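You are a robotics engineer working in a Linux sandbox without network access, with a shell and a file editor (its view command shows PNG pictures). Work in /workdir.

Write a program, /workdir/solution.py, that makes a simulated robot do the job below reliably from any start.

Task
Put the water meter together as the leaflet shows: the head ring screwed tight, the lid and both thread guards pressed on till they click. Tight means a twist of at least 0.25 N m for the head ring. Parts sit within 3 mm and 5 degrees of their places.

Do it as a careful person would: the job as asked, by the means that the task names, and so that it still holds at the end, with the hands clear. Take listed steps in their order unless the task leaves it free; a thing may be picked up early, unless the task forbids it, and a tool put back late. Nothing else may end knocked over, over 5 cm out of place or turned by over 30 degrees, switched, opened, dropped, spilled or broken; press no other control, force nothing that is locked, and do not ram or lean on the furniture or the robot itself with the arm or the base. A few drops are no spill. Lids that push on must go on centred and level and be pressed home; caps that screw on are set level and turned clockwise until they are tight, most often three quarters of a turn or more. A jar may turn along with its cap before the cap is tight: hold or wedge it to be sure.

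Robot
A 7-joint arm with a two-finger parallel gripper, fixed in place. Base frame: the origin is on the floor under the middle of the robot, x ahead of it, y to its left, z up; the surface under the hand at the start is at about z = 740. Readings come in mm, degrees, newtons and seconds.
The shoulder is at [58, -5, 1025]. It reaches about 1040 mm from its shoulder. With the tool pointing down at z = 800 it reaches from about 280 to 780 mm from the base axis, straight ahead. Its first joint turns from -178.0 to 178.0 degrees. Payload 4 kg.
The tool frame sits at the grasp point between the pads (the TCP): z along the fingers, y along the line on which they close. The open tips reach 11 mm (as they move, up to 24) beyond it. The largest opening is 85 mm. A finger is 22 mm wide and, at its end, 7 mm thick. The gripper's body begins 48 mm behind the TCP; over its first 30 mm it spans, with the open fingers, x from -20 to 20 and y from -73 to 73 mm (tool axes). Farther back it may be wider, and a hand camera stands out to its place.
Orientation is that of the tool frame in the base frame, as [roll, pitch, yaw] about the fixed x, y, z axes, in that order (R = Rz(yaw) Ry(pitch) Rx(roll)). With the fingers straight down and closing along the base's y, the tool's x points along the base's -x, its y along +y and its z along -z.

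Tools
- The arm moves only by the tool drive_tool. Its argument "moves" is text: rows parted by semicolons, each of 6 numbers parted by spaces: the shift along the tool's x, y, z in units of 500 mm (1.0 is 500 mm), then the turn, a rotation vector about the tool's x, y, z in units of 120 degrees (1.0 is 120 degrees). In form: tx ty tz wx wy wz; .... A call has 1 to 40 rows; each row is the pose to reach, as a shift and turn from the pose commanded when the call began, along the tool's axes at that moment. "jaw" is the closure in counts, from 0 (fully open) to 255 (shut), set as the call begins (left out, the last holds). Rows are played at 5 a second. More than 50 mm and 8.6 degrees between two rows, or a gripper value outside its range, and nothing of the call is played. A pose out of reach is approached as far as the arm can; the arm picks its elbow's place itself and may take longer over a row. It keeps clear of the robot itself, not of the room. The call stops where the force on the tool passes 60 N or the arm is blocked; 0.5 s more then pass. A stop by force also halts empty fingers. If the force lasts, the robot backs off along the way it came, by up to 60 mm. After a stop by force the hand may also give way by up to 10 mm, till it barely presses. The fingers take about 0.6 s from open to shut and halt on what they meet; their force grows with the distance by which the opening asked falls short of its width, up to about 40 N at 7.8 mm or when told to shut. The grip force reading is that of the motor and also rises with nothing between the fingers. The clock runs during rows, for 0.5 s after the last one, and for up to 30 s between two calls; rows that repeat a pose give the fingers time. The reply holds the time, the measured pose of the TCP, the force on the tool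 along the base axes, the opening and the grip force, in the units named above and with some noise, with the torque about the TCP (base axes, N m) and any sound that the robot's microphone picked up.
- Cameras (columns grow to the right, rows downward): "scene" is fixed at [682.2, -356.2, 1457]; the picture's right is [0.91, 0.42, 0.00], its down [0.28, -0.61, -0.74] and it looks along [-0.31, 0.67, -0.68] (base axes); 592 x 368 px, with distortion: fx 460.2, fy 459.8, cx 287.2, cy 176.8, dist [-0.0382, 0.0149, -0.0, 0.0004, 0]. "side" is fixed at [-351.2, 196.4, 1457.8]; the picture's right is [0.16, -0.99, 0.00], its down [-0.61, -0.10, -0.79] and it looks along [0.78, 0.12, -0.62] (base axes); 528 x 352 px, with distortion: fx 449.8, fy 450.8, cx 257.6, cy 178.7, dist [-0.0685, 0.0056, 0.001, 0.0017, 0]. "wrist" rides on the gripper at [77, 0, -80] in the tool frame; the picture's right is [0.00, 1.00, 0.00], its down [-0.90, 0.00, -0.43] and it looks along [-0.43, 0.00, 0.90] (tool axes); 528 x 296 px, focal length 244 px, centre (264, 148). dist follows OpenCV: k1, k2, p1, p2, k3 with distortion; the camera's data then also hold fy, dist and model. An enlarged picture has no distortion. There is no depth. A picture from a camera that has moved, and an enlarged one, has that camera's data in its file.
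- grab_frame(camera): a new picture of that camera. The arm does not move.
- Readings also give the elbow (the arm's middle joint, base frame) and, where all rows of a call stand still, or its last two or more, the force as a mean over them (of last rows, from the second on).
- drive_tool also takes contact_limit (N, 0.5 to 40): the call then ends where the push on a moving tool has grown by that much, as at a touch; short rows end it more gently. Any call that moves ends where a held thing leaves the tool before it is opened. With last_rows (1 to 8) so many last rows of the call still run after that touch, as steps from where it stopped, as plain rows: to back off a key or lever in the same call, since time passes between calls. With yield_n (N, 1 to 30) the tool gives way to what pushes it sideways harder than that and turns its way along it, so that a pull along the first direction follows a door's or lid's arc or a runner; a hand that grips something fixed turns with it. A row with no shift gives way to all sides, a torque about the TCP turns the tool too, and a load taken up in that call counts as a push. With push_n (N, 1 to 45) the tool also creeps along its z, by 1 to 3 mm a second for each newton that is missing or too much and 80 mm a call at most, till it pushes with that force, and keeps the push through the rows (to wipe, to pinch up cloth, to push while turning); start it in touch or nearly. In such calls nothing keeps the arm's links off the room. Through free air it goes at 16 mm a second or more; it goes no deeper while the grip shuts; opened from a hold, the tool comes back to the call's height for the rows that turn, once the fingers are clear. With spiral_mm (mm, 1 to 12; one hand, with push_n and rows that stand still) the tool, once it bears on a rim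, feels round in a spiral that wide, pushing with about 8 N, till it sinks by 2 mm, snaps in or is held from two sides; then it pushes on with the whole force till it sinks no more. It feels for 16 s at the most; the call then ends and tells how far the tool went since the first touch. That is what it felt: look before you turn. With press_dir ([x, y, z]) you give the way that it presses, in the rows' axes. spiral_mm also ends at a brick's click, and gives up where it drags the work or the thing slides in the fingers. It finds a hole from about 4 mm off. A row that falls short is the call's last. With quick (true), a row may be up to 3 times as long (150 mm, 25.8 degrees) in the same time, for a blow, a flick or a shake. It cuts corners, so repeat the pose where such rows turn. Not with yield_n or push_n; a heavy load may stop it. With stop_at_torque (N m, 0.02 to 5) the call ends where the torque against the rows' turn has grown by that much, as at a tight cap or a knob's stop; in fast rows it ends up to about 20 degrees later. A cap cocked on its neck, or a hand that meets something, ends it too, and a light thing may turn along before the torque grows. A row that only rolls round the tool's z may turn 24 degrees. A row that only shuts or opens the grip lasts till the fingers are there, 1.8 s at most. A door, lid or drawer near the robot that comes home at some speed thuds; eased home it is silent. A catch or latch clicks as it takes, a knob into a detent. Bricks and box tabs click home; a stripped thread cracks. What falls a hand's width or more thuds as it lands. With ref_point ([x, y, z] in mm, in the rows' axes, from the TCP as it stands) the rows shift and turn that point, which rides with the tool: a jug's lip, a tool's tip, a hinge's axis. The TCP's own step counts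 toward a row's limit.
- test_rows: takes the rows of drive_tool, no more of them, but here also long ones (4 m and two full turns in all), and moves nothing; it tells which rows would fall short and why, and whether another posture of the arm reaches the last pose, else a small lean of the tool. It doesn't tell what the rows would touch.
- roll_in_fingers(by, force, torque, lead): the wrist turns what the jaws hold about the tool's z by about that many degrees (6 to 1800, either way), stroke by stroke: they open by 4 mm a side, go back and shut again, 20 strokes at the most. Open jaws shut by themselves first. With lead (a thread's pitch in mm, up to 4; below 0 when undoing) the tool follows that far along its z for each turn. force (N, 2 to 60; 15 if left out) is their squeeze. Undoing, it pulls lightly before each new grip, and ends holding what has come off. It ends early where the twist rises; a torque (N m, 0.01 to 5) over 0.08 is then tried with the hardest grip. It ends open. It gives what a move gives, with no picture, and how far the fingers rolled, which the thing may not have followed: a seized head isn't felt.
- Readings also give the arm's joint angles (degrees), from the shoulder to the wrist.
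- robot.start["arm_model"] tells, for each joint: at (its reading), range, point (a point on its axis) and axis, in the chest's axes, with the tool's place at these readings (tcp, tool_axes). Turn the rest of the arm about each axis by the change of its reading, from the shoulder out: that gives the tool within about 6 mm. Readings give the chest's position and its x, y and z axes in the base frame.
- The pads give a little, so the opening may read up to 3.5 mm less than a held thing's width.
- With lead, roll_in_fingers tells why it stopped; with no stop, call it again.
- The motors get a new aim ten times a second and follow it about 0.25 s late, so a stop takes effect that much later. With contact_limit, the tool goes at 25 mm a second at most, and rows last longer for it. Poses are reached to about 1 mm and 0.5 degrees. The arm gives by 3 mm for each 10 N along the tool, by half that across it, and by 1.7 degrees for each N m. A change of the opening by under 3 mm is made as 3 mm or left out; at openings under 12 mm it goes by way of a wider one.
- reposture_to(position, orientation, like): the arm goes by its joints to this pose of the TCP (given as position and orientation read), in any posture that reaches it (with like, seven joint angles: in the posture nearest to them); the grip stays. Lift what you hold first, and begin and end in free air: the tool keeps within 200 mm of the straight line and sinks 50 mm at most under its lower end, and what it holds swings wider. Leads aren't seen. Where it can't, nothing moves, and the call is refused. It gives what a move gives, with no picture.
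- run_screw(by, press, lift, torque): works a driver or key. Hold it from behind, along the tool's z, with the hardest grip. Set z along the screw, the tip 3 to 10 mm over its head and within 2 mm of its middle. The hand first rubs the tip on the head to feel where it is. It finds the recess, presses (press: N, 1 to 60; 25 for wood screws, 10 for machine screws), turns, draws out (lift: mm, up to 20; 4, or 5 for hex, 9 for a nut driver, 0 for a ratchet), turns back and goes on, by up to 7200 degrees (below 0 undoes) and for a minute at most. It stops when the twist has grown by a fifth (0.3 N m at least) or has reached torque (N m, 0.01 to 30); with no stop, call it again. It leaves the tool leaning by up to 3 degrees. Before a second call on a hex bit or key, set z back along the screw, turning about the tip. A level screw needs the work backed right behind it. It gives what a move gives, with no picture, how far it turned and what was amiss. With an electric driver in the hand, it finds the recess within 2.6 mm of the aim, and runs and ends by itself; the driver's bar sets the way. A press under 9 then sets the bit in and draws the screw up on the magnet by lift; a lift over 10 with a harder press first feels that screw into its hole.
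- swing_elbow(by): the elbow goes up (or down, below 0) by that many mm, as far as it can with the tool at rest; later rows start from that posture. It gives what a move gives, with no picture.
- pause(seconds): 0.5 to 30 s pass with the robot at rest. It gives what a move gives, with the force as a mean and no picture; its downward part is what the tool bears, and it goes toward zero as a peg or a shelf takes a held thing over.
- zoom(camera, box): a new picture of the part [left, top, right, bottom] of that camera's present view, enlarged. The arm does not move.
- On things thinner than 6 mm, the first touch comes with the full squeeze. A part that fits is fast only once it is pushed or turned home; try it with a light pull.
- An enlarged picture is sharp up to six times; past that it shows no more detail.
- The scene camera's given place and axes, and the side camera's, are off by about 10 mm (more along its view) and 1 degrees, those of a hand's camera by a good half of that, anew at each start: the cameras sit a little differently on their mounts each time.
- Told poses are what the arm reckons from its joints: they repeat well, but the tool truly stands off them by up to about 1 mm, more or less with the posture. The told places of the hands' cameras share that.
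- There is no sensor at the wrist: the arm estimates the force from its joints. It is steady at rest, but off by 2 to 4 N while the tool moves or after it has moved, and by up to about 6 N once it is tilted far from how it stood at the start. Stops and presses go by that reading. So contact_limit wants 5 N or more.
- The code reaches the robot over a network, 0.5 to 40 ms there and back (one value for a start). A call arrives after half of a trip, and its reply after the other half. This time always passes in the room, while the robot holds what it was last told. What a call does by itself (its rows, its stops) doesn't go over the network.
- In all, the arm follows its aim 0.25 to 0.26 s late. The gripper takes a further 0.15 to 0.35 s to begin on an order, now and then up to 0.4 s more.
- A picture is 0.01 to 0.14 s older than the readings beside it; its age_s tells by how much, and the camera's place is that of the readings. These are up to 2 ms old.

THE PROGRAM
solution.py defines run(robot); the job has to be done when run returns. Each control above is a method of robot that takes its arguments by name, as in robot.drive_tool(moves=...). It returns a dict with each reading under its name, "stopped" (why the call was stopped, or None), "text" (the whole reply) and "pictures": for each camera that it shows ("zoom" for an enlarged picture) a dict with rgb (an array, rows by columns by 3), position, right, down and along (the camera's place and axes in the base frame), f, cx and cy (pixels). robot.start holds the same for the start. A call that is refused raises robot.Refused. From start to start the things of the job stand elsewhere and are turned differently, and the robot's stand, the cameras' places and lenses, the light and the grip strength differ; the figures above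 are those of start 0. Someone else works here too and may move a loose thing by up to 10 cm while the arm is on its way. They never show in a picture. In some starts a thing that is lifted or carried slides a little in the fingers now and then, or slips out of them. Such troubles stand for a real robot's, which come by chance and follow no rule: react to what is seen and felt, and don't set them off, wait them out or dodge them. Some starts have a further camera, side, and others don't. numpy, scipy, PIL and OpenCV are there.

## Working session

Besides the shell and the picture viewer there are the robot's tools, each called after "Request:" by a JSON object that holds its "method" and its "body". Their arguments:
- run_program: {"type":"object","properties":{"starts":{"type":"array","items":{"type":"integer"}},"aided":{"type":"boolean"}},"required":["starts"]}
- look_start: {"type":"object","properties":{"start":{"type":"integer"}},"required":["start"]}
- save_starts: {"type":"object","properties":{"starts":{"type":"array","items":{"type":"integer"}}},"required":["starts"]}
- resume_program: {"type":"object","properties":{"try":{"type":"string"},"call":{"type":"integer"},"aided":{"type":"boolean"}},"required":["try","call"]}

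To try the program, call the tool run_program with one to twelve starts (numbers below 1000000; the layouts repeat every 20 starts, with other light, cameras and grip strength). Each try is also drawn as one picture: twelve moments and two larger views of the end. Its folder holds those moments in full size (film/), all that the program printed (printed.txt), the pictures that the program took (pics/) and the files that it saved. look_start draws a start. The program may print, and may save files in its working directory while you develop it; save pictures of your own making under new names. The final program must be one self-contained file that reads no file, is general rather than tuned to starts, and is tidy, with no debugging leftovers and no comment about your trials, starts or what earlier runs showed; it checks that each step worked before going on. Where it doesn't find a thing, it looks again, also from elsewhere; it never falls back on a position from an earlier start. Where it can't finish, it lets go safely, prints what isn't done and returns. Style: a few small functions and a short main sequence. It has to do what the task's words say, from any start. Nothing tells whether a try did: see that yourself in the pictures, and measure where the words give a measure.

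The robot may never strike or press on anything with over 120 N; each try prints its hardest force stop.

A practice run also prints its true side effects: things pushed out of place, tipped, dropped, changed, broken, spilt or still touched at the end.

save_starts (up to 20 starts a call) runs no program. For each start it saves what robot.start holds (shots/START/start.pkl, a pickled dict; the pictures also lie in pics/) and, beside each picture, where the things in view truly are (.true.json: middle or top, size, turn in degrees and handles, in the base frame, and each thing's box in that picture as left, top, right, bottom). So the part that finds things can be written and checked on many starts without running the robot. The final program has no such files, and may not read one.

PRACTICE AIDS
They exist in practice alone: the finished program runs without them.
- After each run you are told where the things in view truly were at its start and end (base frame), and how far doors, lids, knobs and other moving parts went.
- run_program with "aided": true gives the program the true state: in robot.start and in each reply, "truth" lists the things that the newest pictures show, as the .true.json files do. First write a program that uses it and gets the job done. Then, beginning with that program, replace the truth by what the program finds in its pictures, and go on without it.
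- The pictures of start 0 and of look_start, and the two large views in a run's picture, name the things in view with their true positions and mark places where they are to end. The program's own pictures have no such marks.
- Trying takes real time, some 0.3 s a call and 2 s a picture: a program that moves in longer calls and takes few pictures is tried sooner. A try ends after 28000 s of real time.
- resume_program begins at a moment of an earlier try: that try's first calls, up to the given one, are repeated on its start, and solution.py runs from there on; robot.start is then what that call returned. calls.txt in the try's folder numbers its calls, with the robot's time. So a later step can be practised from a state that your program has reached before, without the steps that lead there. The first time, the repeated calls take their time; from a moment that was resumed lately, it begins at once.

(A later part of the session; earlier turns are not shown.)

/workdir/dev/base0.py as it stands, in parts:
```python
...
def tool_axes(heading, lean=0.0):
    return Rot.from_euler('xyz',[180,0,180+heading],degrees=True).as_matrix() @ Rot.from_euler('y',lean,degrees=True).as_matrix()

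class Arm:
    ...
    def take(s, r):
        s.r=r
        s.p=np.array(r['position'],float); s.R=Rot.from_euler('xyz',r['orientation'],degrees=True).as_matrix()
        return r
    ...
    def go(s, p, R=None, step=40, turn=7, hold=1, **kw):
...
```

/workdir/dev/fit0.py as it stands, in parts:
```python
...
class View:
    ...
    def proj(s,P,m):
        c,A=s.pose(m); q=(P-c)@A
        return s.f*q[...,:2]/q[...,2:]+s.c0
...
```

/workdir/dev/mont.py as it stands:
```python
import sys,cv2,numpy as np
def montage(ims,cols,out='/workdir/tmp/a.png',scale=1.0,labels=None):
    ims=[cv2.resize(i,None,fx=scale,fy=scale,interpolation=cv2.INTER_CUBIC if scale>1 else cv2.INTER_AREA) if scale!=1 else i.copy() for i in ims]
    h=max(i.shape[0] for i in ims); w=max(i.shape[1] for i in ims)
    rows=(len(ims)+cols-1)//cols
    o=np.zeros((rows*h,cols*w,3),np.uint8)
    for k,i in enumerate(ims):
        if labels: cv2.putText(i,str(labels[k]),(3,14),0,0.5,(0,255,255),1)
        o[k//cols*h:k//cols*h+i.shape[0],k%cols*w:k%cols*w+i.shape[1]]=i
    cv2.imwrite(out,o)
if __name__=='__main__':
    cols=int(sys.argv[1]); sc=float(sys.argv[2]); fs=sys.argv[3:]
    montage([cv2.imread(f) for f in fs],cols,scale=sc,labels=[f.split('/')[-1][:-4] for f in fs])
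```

```bash
cd /workdir; d=$(ls -d runs/* | tail -1); echo $d; grep -v -E "^(chest|elbow|joint|time_s|moment|opening|grasp|orientation|position|contact_f)" $d/log.txt | sed 's/ M \[[^]]*\]//; s/ \[[^]]*\] None \[\]//; s/^go [0-9.]*s//' | cut -c1-190; python3 dev/mont.py 2 1.4 $(ls $d/pics/*zoom.png)
```

```text
runs/006_start1
 0.0 [401.0, 212.4, 1088.9] [179.9, -0.1, 180.0] F [0.0, 0.0, 0.0] op 85.1 0.0 [6.4, 15.2, -33.6, 83.7, 8.2, 83.7, 140.0] None ['scene', 'wrist', 'side']
 2.2 [420.4, 340.5, 900.5] [180.0, -0.2, 134.9] F [-0.1, -0.5, 0.1] op 85.1 0.2
 3.1 [420.0, 339.2, 899.4] [-180.0, -0.2, 135.0] F [-0.4, -1.1, -0.2] op 85.1 0.1
 4.0 [419.4, 340.9, 899.5] [-179.9, 0.4, 135.0] F [-0.7, -0.8, 1.1] op 85.1 0.1
 5.0 [420.0, 339.3, 900.5] [179.9, -0.2, 135.0] F [-0.2, -0.4, 0.6] op 85.1 0.1
target [420.3 340.  900. ]
 5.9 [420.6, 340.2, 900.7] [179.9, -0.2, 135.0] F [-0.6, 0.1, 0.6] op 85.1 0.1
 6.8 [420.0, 339.9, 899.5] [-179.8, 0.4, 135.0] F [-0.6, 0.1, 1.2] op 85.1 0.1
target [420.3 340.3 900. ]
 7.8 [421.0, 340.8, 899.9] [179.9, -0.2, 135.0] F [-0.8, -1.2, 0.7] op 85.1 0.1
 8.7 [419.6, 340.4, 899.7] [179.9, -0.2, 135.0] F [0.0, -0.7, 1.8] op 85.1 0.0
target [420.3 340.3 900.3]
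 9.7 [420.6, 340.1, 900.9] [-179.9, 0.4, 135.0] F [-0.1, -0.6, -0.4] op 85.1 0.1
 10.6 [420.8, 340.1, 899.7] [179.9, -0.2, 135.0] F [-0.7, -0.6, -0.1] op 85.1 0.2
target [419.3 340.3 900.3]
 11.5 [418.5, 340.7, 901.2] [-179.7, 0.0, 135.0] F [0.0, 0.3, 0.9] op 85.1 0.0
 12.5 [419.4, 340.2, 899.8] [179.7, 0.2, 135.0] F [0.5, 0.7, 1.4] op 85.1 0.0
target [419.3 339.3 900.3]
 13.4 [419.3, 339.4, 900.0] [179.9, -0.2, 135.0] F [0.4, -0.4, 0.5] op 85.1 0.0
 14.3 [419.5, 339.3, 900.2] [-179.7, 0.0, 135.0] F [0.1, 1.0, 0.2] op 85.1 0.0
target [419.3 339.3 899.3]
 15.3 [419.3, 338.2, 899.5] [179.9, 0.1, 135.0] F [-1.5, 1.7, 0.7] op 85.1 0.1
 16.2 [418.8, 340.1, 899.3] [179.9, 0.1, 135.0] F [-0.9, 0.0, 0.9] op 85.1 0.1
jaw 0 17.0 [418.8, 340.0, 899.3] [179.9, 0.1, 135.0] F [-0.9, -0.1, 0.9] op 85.1 0.2
jaw 30 17.9 [418.8, 340.0, 899.4] [179.9, 0.1, 135.0] F [-0.9, 0.0, 1.0] op 75.2 0.0
jaw 60 19.0 [418.8, 340.0, 899.4] [179.9, 0.1, 135.0] F [-0.9, 0.0, 0.9] op 65.2 0.1
jaw 90 20.2 [418.8, 340.0, 899.4] [179.9, 0.1, 135.0] F [-0.9, 0.0, 0.9] op 55.3 0.1
jaw 120 21.3 [418.8, 340.0, 899.3] [179.9, 0.1, 135.0] F [-0.9, 0.0, 1.0] op 45.2 0.0
jaw 150 22.3 [418.8, 340.0, 899.4] [179.9, 0.1, 135.0] F [-0.9, 0.0, 0.9] op 35.1 0.0
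jaw 180 23.2 [418.8, 340.0, 899.4] [179.9, 0.1, 135.0] F [-0.8, -0.1, 1.0] op 25.3 0.1
jaw 210 24.3 [418.8, 340.0, 899.4] [179.9, 0.1, 135.0] F [-0.8, 0.0, 1.0] op 15.2 0.1
jaw 230 25.3 [418.8, 340.0, 899.4] [179.9, 0.1, 135.0] F [-0.9, 0.0, 1.0] op 8.4 0.1
jaw 255 26.4 [418.8, 340.0, 899.4] [179.9, 0.1, 135.0] F [-0.8, 0.0, 1.0] op 0.0 36.1
 29.5 [420.1, 340.1, 777.6] [-180.0, 0.2, 135.0] F [-0.6, 0.2, 1.6] op 85.1 0.2
 30.4 [420.1, 340.1, 778.4] [-179.8, -0.3, 135.0] F [0.3, -0.4, 1.6] op 85.1 0.2
touch 0
 34.6 [419.7, 339.3, 749.9] [-179.9, 0.2, 135.0] F [-0.4, -0.1, 2.7] op 85.1 0.3 [33.2, 48.5, -16.1, 96.0, 19.8, 38.4, 75.1] stopped in row 18: the force on the tool changed by as much as wa
stopped in row 18: the force on the tool changed by as much as was asked; the commanded pose now lies on the row's line, as far along as the tool got
pause 35.6 [419.9, 339.5, 749.9] [180.0, 0.2, 135.0] F [-0.2, 0.0, 2.3] op 85.1 0.0
 36.8 [419.8, 339.6, 751.3] [180.0, 0.2, 135.0] F [0.3, -0.3, 0.4] op 85.1 0.1
 37.9 [420.1, 339.7, 752.5] [179.8, -0.5, 135.1] F [-0.1, -0.3, 1.1] op 85.1 0.1
 39.0 [420.0, 339.9, 752.5] [-180.0, 0.2, 135.1] F [-0.1, 0.1, 0.9] op 85.1 0.2
 40.0 [420.2, 339.9, 790.5] [-180.0, 0.2, 135.1] F [-1.0, 0.4, 1.6] op 85.1 0.1
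 42.1 [420.1, 339.9, 778.1] [-180.0, 0.2, 134.6] F [-0.7, -0.4, 1.6] op 52.4 0.0
 43.0 [420.0, 339.9, 778.0] [-180.0, 0.2, 135.1] F [-0.4, -1.1, 0.5] op 52.4 0.0
touch 100
 45.9 [420.2, 340.3, 759.7] [-180.0, 0.2, 135.1] F [-0.9, 0.3, 3.1] op 52.4 0.0 [32.8, 47.6, -16.9, 95.6, 19.9, 39.8, 75.1] stopped in row 12: the force on the tool changed by as much as was
stopped in row 12: the force on the tool changed by as much as was asked; the commanded pose now lies on the row's line, as far along as the tool got
pause 46.9 [420.3, 340.4, 759.8] [-180.0, 0.2, 135.1] F [-0.7, 0.4, 2.6] op 52.4 0.1
 48.0 [420.3, 340.4, 760.8] [-179.8, -0.3, 135.1] F [-1.4, 0.8, 2.1] op 52.4 0.1
 49.2 [420.3, 340.2, 761.9] [179.5, -0.1, 135.1] F [-0.3, -0.1, 0.5] op 52.4 0.0
 50.3 [420.0, 339.7, 762.9] [179.9, 0.2, 135.1] F [-0.1, -0.3, 0.3] op 52.4 0.0
 51.2 [420.1, 340.2, 790.2] [-179.8, -0.3, 134.6] F [-0.5, 0.1, 0.4] op 52.4 0.1
 53.3 [419.3, 340.6, 777.9] [179.9, 0.2, 135.1] F [0.5, 0.0, 2.2] op 35.1 0.1
 54.2 [420.2, 340.0, 777.8] [179.9, 0.2, 135.1] F [0.4, 0.0, 0.9] op 35.1 0.1
touch 150
 56.8 [420.9, 339.4, 762.4] [-179.8, -0.3, 135.1] F [0.4, -1.3, 2.5] op 35.1 0.0 [31.9, 47.6, -17.7, 95.4, 19.8, 40.4, 75.6] stopped in row 10: the force on the tool changed by as much as wa
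stopped in row 10: the force on the tool changed by as much as was asked; the commanded pose now lies on the row's line, as far along as the tool got
pause 57.8 [420.9, 339.5, 762.4] [-179.8, -0.3, 135.1] F [0.5, -1.3, 2.3] op 35.1 0.1
 58.9 [420.8, 339.5, 763.4] [-180.0, 0.2, 135.1] F [-0.1, -1.6, 1.1] op 35.1 0.1
 60.1 [420.7, 339.6, 764.5] [-180.0, 0.2, 135.1] F [-0.4, -1.0, 1.5] op 35.1 0.2
 61.2 [420.8, 339.6, 765.5] [-179.8, -0.3, 134.6] F [0.4, -0.6, -0.2] op 35.1 0.0
 62.1 [419.4, 339.3, 790.1] [179.9, 0.2, 135.1] F [-0.5, -0.5, 0.9] op 35.1 0.1
 64.2 [419.5, 340.1, 777.9] [180.0, 0.2, 135.1] F [-1.1, -0.5, 2.7] op 0.0 32.9
 65.2 [421.0, 340.8, 777.2] [-179.8, -0.3, 135.1] F [0.8, 0.0, 1.5] op 0.0 33.0
touch 255
 67.8 [420.3, 340.6, 763.0] [-179.8, -0.3, 135.1] F [0.5, -0.4, 2.7] op 0.0 33.2 [31.9, 47.6, -18.0, 95.3, 20.1, 40.6, 75.2] stopped in row 11: the force on the tool changed by as much as wa
stopped in row 11: the force on the tool changed by as much as was asked; the commanded pose now lies on the row's line, as far along as the tool got
pause 68.8 [420.3, 340.5, 763.0] [-179.8, -0.3, 135.1] F [0.7, -0.6, 2.4] op 0.0 32.7
 70.0 [420.2, 340.5, 764.2] [180.0, 0.2, 134.6] F [0.1, -0.2, 1.6] op 0.0 33.0
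 71.1 [420.2, 340.5, 765.2] [179.5, -0.1, 135.1] F [-0.7, -0.4, 1.7] op 0.0 32.0
 72.2 [420.3, 340.7, 766.1] [179.9, 0.2, 135.1] F [0.9, -0.1, 2.2] op 0.0 33.1
 73.2 [420.3, 339.7, 790.2] [-179.8, -0.3, 135.1] F [-0.1, -0.9, 1.1] op 0.0 33.0
 76.5 [419.9, 340.0, 830.4] [-179.9, 0.0, 159.7] F [-0.3, 0.7, 0.0] op 85.1 0.0
 79.9 [419.9, 340.2, 829.6] [-179.9, 0.2, 70.0] F [-0.3, 0.1, 0.9] op 85.1 0.0
```

View /workdir/tmp/a.png

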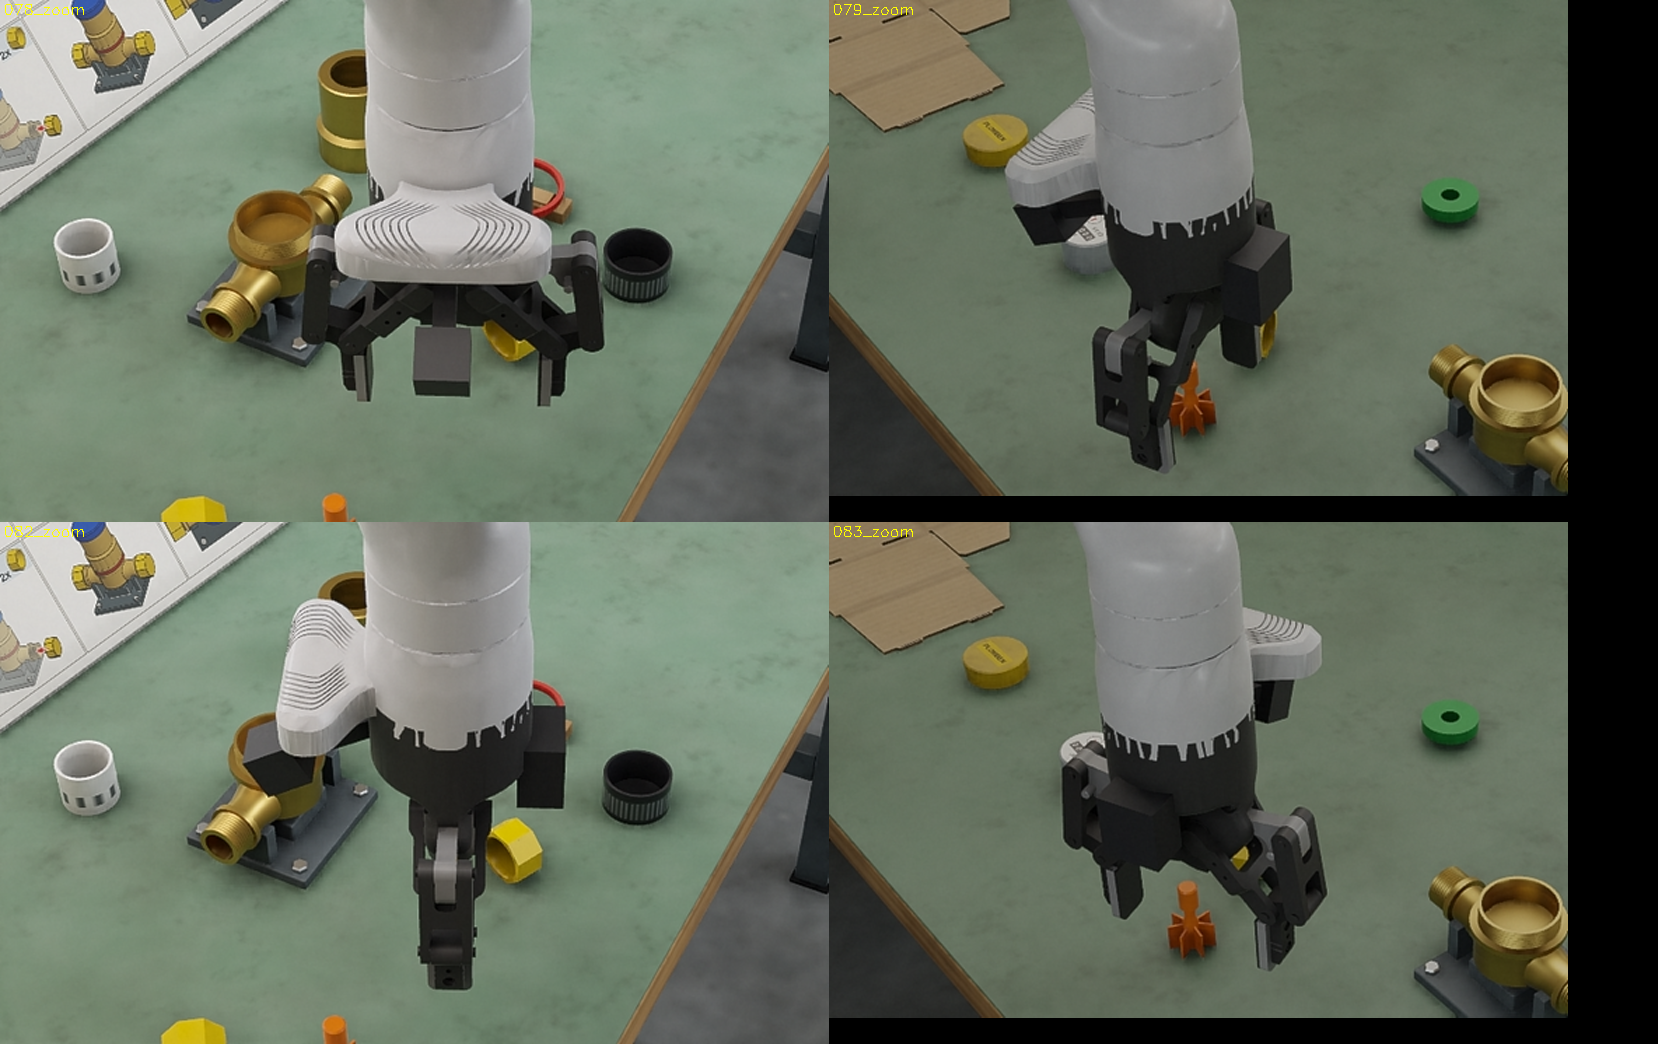

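```bash
cd /workdir; cat > dev/m5.py <<'EOF'
import m2
from m2 import *
L6=pickle.load(open('/workdir/runs/006_start1/log.pkl','rb')); m2.m=np.zeros(6)
e=L6[2]; v=View(e['pic']); R=e['R']
print(R.T@(v.pos-e['p']))
def rect2(v,c,e1,e2,xr,yr,k=4):
    X,Y=np.meshgrid(np.arange(xr[0],xr[1],1/k),np.arange(yr[1],yr[0],-1/k))
    uv=v.proj(c+X[...,None]*e1+Y[...,None]*e2,np.zeros(6)).astype(np.float32)
    im=cv2.remap((255*(v.rgb[...,::-1]/255)**.6).astype(np.uint8),uv[...,0],uv[...,1],cv2.INTER_CUBIC); o=im.copy()
    for x in range(-200,200,10):
        u=int((x-xr[0])*k); cv2.line(o,(u,0),(u,9999),(255,255,255),1); cv2.putText(im,str(x),(u+1,12),0,.35,(0,0,255))
        u=int((yr[1]-x)*k); cv2.line(o,(0,u),(9999,u),(255,255,255),1); cv2.putText(im,str(x),(1,u-1),0,.35,(0,0,255))
    return cv2.addWeighted(im,.75,o,.25,0)
e0=L6[0]
montage([rect2(v,e['p'],R[:,0],-R[:,2],(-80,110),(-70,170)),rect2(View(e0['pic']),e0['p'],e0['R'][:,1],-e0['R'][:,2],(-95,95),(-70,170))],2)
EOF
cd dev; python3 m5.py; cd ..; cat dev/base0.py > solution.py; cat >> solution.py <<'EOF'
def run(robot):
    a=Arm(robot)
    p=np.array([420,340,900.]); R=tool_axes(-30)
    a.go(p,R); p0=a.p.copy(); R0=a.R.copy(); out=[]
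    def step(v,n=2):
        row=' '.join('%.7f'%x for x in np.r_[np.array(v[:3])/500,np.array(v[3:])/120])
        a.take(robot.drive_tool(moves=';'.join([row]*n)))
        out.append(np.r_[v,R0.T@(a.p-p0),Rot.from_matrix(R0.T@a.R).as_rotvec(degrees=True),a.p])
    for k in range(14): step([.2,0,0,0,0,0])
    for k in range(14): step([0,0,.2,0,0,0])
    for k in range(14): step([0,0,0,.1,0,0])
    for k in range(6): step([0,0,(-1)**k*10,0,0,0])
    np.savetxt('out.txt',out,fmt='%.2f')
EOF
```

```text
[ -42.7  -580.95 -641.44]
```

Request:
{"method": "run_program", "body": {"starts": [1], "aided": true}}

```text
start 1: the program ran to its end; ended at 47 s after 49 calls; force stops 0; side effects: none; picture: runs/007_start1/film.png
truly, at the start (base frame, mm): sieve basket middle [542.0, 186.0, 752.0], turned 145.0 degrees; measuring cup middle [653.0, 506.0, 755.0], turned -168.0 degrees; impeller middle [396.0, 413.0, 763.0], turned 51.0 degrees; bearing plate middle [535.0, 642.0, 747.0], turned 161.0 degrees; dial register middle [297.0, 565.0, 752.0], turned 131.0 degrees; seal ring middle [633.0, 230.0, 752.0], turned -45.0 degrees; head ring middle [720.0, 313.0, 771.0], turned -16.0 degrees; dial lid middle [813.0, 207.0, 746.0], turned -152.0 degrees; thread guard middle [423.0, 483.0, 756.0], turned -72.0 degrees; thread guard middle [512.0, 277.0, 756.0], turned -132.0 degrees
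truly, at the end (base frame, mm): sieve basket middle [542.0, 186.0, 752.0], turned 145.0 degrees; measuring cup middle [653.0, 506.0, 755.0], turned -168.0 degrees; impeller middle [396.0, 413.0, 763.0], turned 51.0 degrees; bearing plate middle [535.0, 642.0, 747.0], turned 161.0 degrees; dial register middle [297.0, 565.0, 752.0], turned 131.0 degrees; seal ring middle [633.0, 230.0, 752.0], turned -45.0 degrees; head ring middle [720.0, 313.0, 771.0], turned -16.0 degrees; dial lid middle [813.0, 207.0, 746.0], turned -152.0 degrees; thread guard middle [423.0, 483.0, 756.0], turned -72.0 degrees; thread guard middle [512.0, 277.0, 756.0], turned -132.0 degrees; seal tin middle [198.0, 679.0, 748.0], turned -45.0 degrees
```

```bash
cd /workdir; d=$(ls -d runs/* | tail -1); cut -d' ' -f7- $d/out.txt
```

```text
-0.20 -0.35 -0.50 -0.10 -0.00 -0.00 419.70 340.00 900.70
0.03 -0.14 0.80 -0.10 -0.00 -0.00 419.60 340.30 899.40
0.03 -0.14 0.70 -0.10 -0.00 -0.00 419.60 340.30 899.50
0.03 -0.14 0.70 -0.10 -0.00 -0.00 419.60 340.30 899.50
0.78 -0.45 0.70 -0.10 -0.00 -0.00 418.80 340.40 899.50
0.64 -0.49 0.70 -0.10 -0.00 -0.00 418.90 340.30 899.50
0.64 -0.49 0.70 -0.10 -0.00 -0.00 418.90 340.30 899.50
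0.64 -0.49 0.70 -0.10 -0.00 -0.00 418.90 340.30 899.50
0.64 -0.49 0.70 -0.10 -0.00 -0.00 418.90 340.30 899.50
1.89 -0.51 0.41 -0.10 -0.00 -0.00 417.80 340.90 899.80
1.76 -0.55 0.41 -0.10 -0.00 -0.00 417.90 340.80 899.80
1.76 -0.55 0.41 -0.10 -0.00 -0.00 417.90 340.80 899.80
1.76 -0.55 0.41 -0.10 -0.00 -0.00 417.90 340.80 899.80
1.76 -0.55 0.41 -0.10 -0.00 -0.00 417.90 340.80 899.80
1.76 -0.55 0.41 -0.10 -0.00 -0.00 417.90 340.80 899.80
1.76 -0.55 0.41 -0.10 -0.00 -0.00 417.90 340.80 899.80
1.76 -0.55 0.41 -0.10 -0.00 -0.00 417.90 340.80 899.80
1.76 -0.55 0.41 -0.10 -0.00 -0.00 417.90 340.80 899.80
2.12 0.28 1.71 -0.10 -0.00 -0.00 418.00 341.70 898.50
2.12 0.28 1.51 -0.10 -0.00 -0.00 418.00 341.70 898.70
2.12 0.28 1.61 -0.10 -0.00 -0.00 418.00 341.70 898.60
2.12 0.28 1.61 -0.10 -0.00 -0.00 418.00 341.70 898.60
2.12 0.28 1.61 -0.10 -0.00 -0.00 418.00 341.70 898.60
2.11 0.28 2.71 -0.10 -0.00 -0.00 418.00 341.70 897.50
2.08 0.42 2.61 -0.10 -0.00 -0.00 418.10 341.80 897.60
2.08 0.42 2.61 -0.10 -0.00 -0.00 418.10 341.80 897.60
2.08 0.42 2.61 -0.10 -0.00 -0.00 418.10 341.80 897.60
2.08 0.42 2.61 -0.10 -0.00 -0.00 418.10 341.80 897.60
2.08 0.42 2.61 -0.10 -0.00 -0.00 418.10 341.80 897.60
2.08 0.42 2.61 -0.10 -0.00 -0.00 418.10 341.80 897.60
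2.73 0.15 3.61 0.40 -0.10 0.00 417.40 341.90 896.60
2.59 0.12 3.41 0.40 -0.10 0.00 417.50 341.80 896.80
2.59 0.12 3.41 0.40 -0.10 0.00 417.50 341.80 896.80
2.59 0.12 3.41 0.40 -0.10 0.00 417.50 341.80 896.80
2.68 0.07 3.41 0.40 -0.10 0.00 417.40 341.80 896.80
2.39 -0.23 3.21 0.90 -0.20 0.00 417.50 341.40 897.00
2.71 -0.29 2.71 0.90 -0.20 0.00 417.20 341.50 897.50
2.71 -0.29 2.81 0.90 -0.20 0.00 417.20 341.50 897.40
2.71 -0.29 2.81 0.90 -0.20 0.00 417.20 341.50 897.40
2.71 -0.29 2.81 0.90 -0.20 0.00 417.20 341.50 897.40
2.72 -0.07 2.81 1.40 -0.40 0.00 417.30 341.70 897.40
2.76 -0.21 2.81 1.40 -0.30 0.00 417.20 341.60 897.40
2.28 -0.76 13.31 1.40 -0.30 0.00 417.30 340.90 886.90
2.77 0.02 2.91 1.40 -0.30 0.00 417.30 341.80 897.30
2.21 -0.49 12.91 1.40 -0.30 0.00 417.50 341.10 887.30
2.90 0.05 3.21 1.40 -0.30 0.00 417.20 341.90 897.00
2.52 -0.55 13.11 1.40 -0.30 0.00 417.20 341.20 887.10
2.98 -0.22 2.91 1.40 -0.30 0.00 417.00 341.70 897.30
```

View /workdir/tmp/a.png

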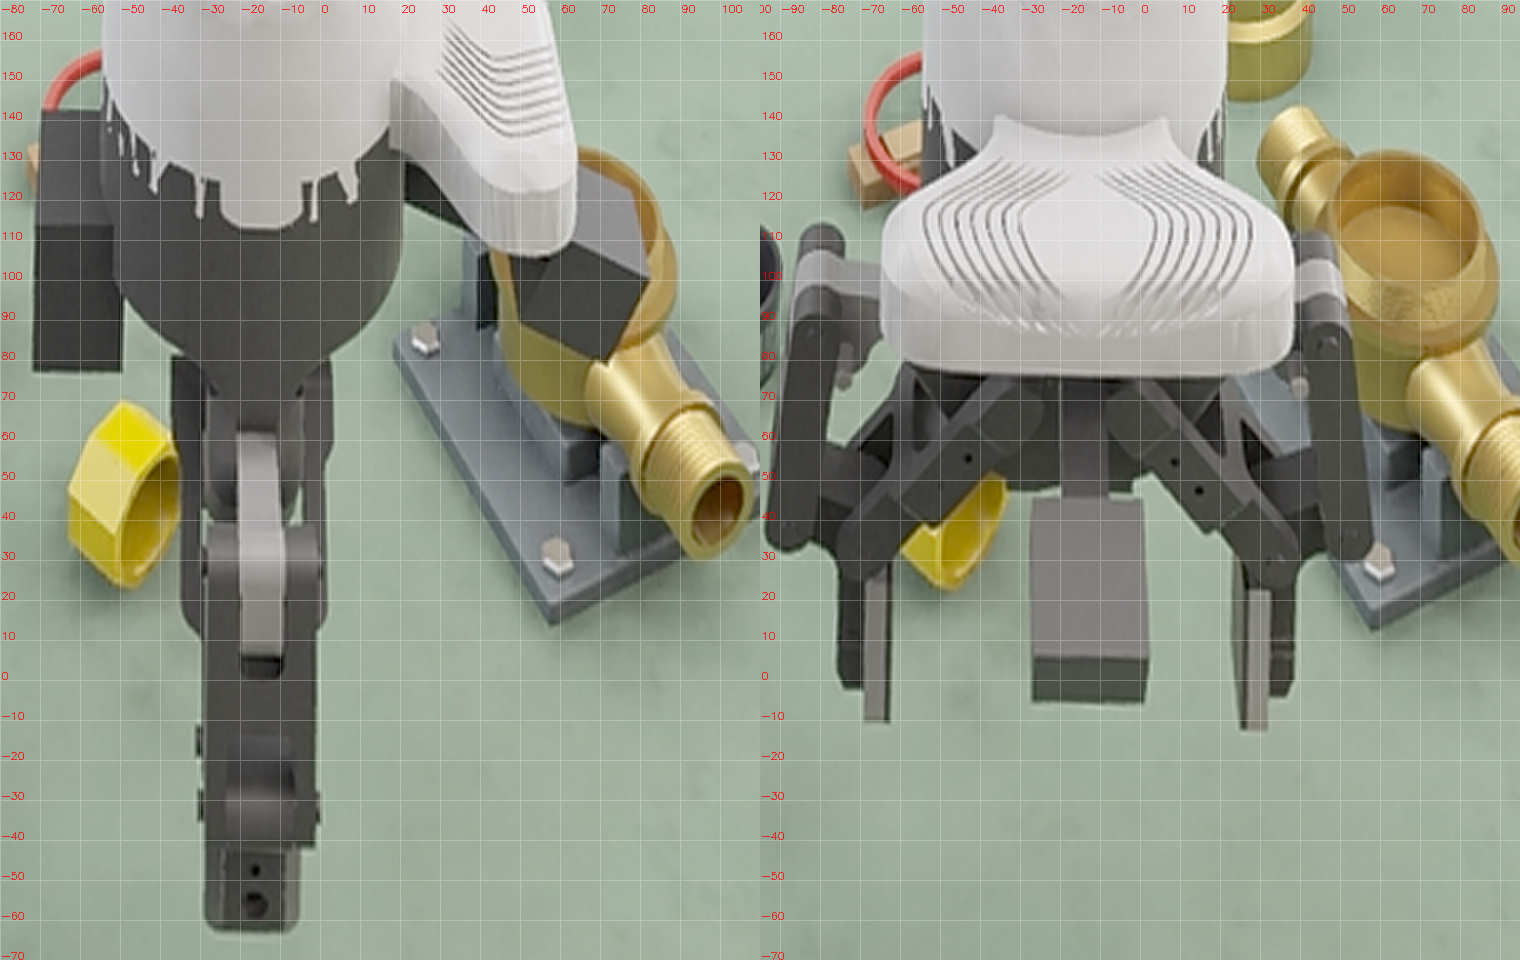

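```bash
cd /workdir
cat > dev/c1.py <<'EOF'
import pickle,json,numpy as np,cv2
import sys; from mont import montage
np.set_printoptions(precision=2,suppress=True,linewidth=200)
canvas=np.zeros((900,900,3),np.uint8)+128
for i in range(20):
    s=pickle.load(open(f'/workdir/shots/{i}/start.pkl','rb')); rgb=s['pictures']['wrist']['rgb']
    L=np.log(cv2.GaussianBlur(rgb.astype(np.float32),(0,0),.7)+8)
    g=L[...,1]-(L[...,0]+L[...,2])/2
    tb=(g>np.percentile(g,75))&(g<np.percentile(g,92))&(L[...,1]>L[...,0]-.03)
    t=np.median(L[tb],0); print(i,np.exp(t)-8,t[0]-t[1],t[2]-t[1])
    D=L-t
    for th in json.load(open(f'/workdir/shots/{i}/pics/000_wrist.true.json'))['things']:
        if th['name']=='leaflet' or 'mailer' in th['name'] or 'tray' in th['name']: continue
        l,tp,r,b=th['box']; px=D[max(tp,0):b,max(l,0):r].reshape(-1,3)
        col={'sieve basket':(0,0,0),'measuring cup':(255,255,255),'dial register':(255,200,255),'impeller':(0,128,255),'bearing plate':(0,255,0),'seal ring':(0,0,255),'head ring':(0,80,120),'dial lid':(255,0,0),'thread guard':(0,255,255),'seal tin':(200,200,0)}[th['name']]
        for q in px[::3]:
            x=int(450+(q[0]-q[1])*250); y=int(300-(q[2]-q[1])*250)
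            if 0<=x<900 and 0<=y<900: canvas[y,x]=col
for k in np.arange(-2.5,2,.5):
    cv2.putText(canvas,str(k),(int(450+k*250),890),0,.5,(0,0,0)); cv2.putText(canvas,str(k),(0,int(300-k*250)),0,.5,(0,0,0))
cv2.imwrite('/workdir/tmp/a.png',canvas)
EOF
cd dev; python3 c1.py
```

```text
0 [116.53 135.56 111.45] -0.14221239 -0.18383741Traceback (most recent call last):
  File "/workdir/dev/c1.py", line 14, in <module>
    l,tp,r,b=th['box']; px=D[max(tp,0):b,max(l,0):r].reshape(-1,3)
             ~~^^^^^^^
KeyError: 'box'
```

View /workdir/tmp/a.png

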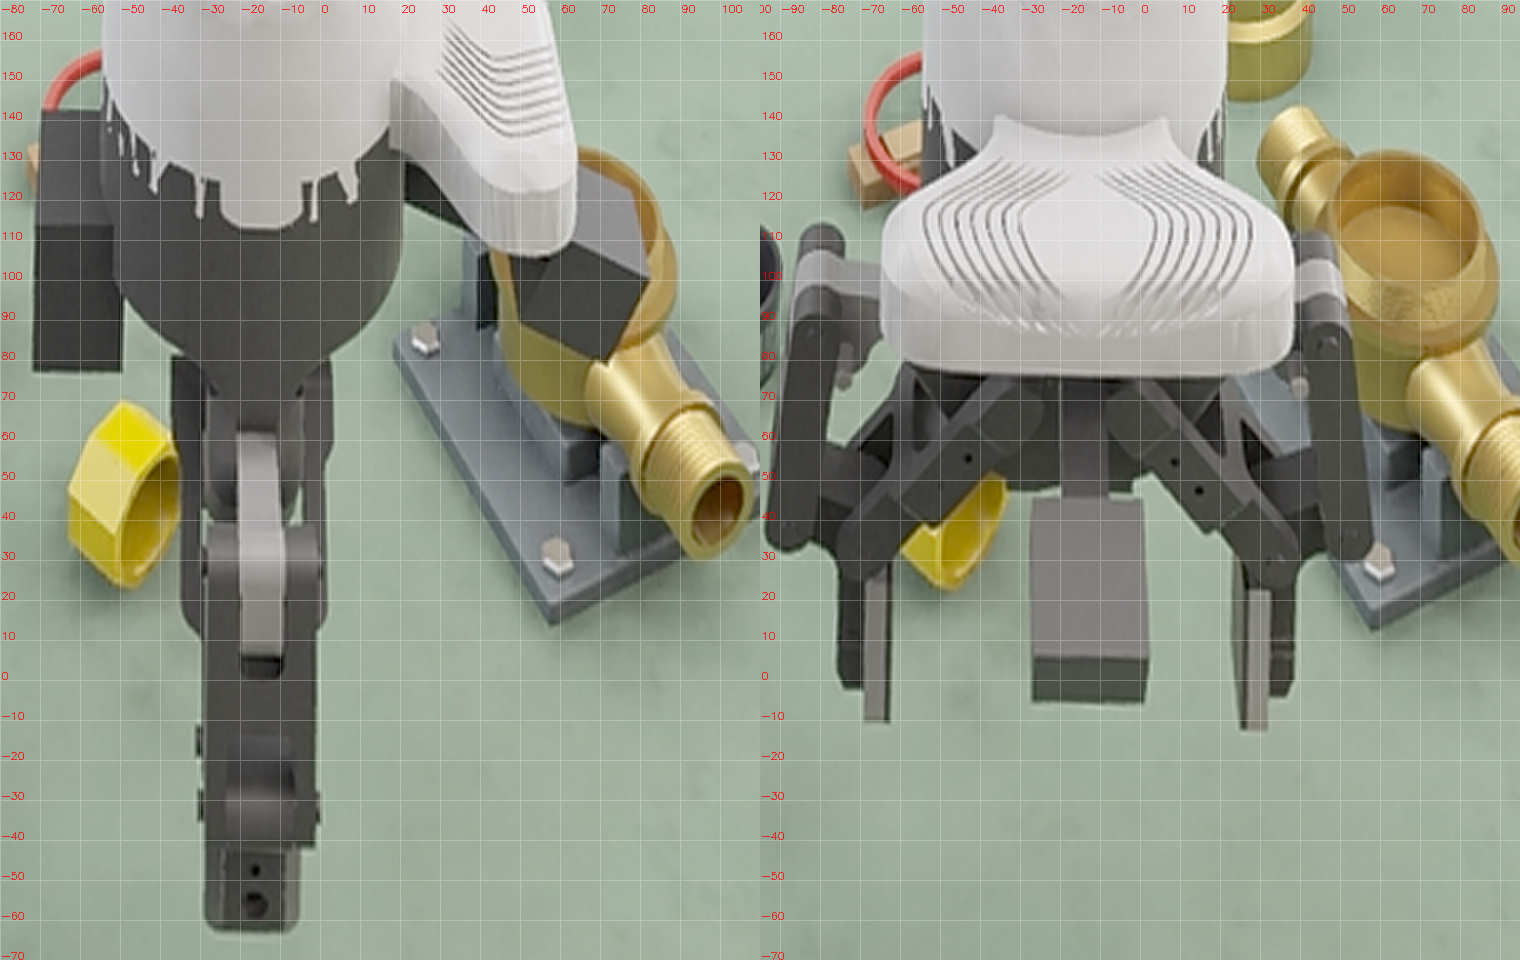

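```bash
cd /workdir/dev; sed -i "s/if th\['name'\]=='leaflet' or/if 'box' not in th or th['name']=='leaflet' or/" c1.py; python3 c1.py
```

```text
0 [116.53 135.56 111.45] -0.14221239 -0.18383741
1 [115.76 133.92 114.5 ] -0.13690472 -0.14711142
2 [108.64 125.54 104.76] -0.13532352 -0.16912031
3 [104.49 120.75  99.98] -0.13498783 -0.17589712
4 [ 99.58 112.35  91.11] -0.11215305 -0.19411612
5 [ 98.25 114.61  94.68] -0.1432271 -0.1773653
6 [120.55 137.47 115.57] -0.123687744 -0.16317892
7 [109.05 122.33  99.07] -0.1075325 -0.1966381
8 [108.99 118.    92.63] -0.07418299 -0.22477198
9 [88.21 95.63 72.45] -0.07428551 -0.25326824
10 [164.59 186.26 158.42] -0.11828232 -0.15468645
11 [133.78 150.44 126.54] -0.111111164 -0.163517
12 [ 92.04 106.07  88.66] -0.13127422 -0.16563034
13 [ 93.49 110.47  86.46] -0.15467739 -0.22641659
14 [116.01 129.17 101.21] -0.100857735 -0.22791958
15 [127.97 132.2  105.6 ] -0.030655384 -0.21039057
16 [108.36 122.51  93.65] -0.11471367 -0.24992275
17 [ 96.04 111.81  89.14] -0.14108896 -0.2097106
18 [126.09 143.12 122.67] -0.11957407 -0.14541483
19 [123.89 144.51 124.41] -0.14528799 -0.14133978
```

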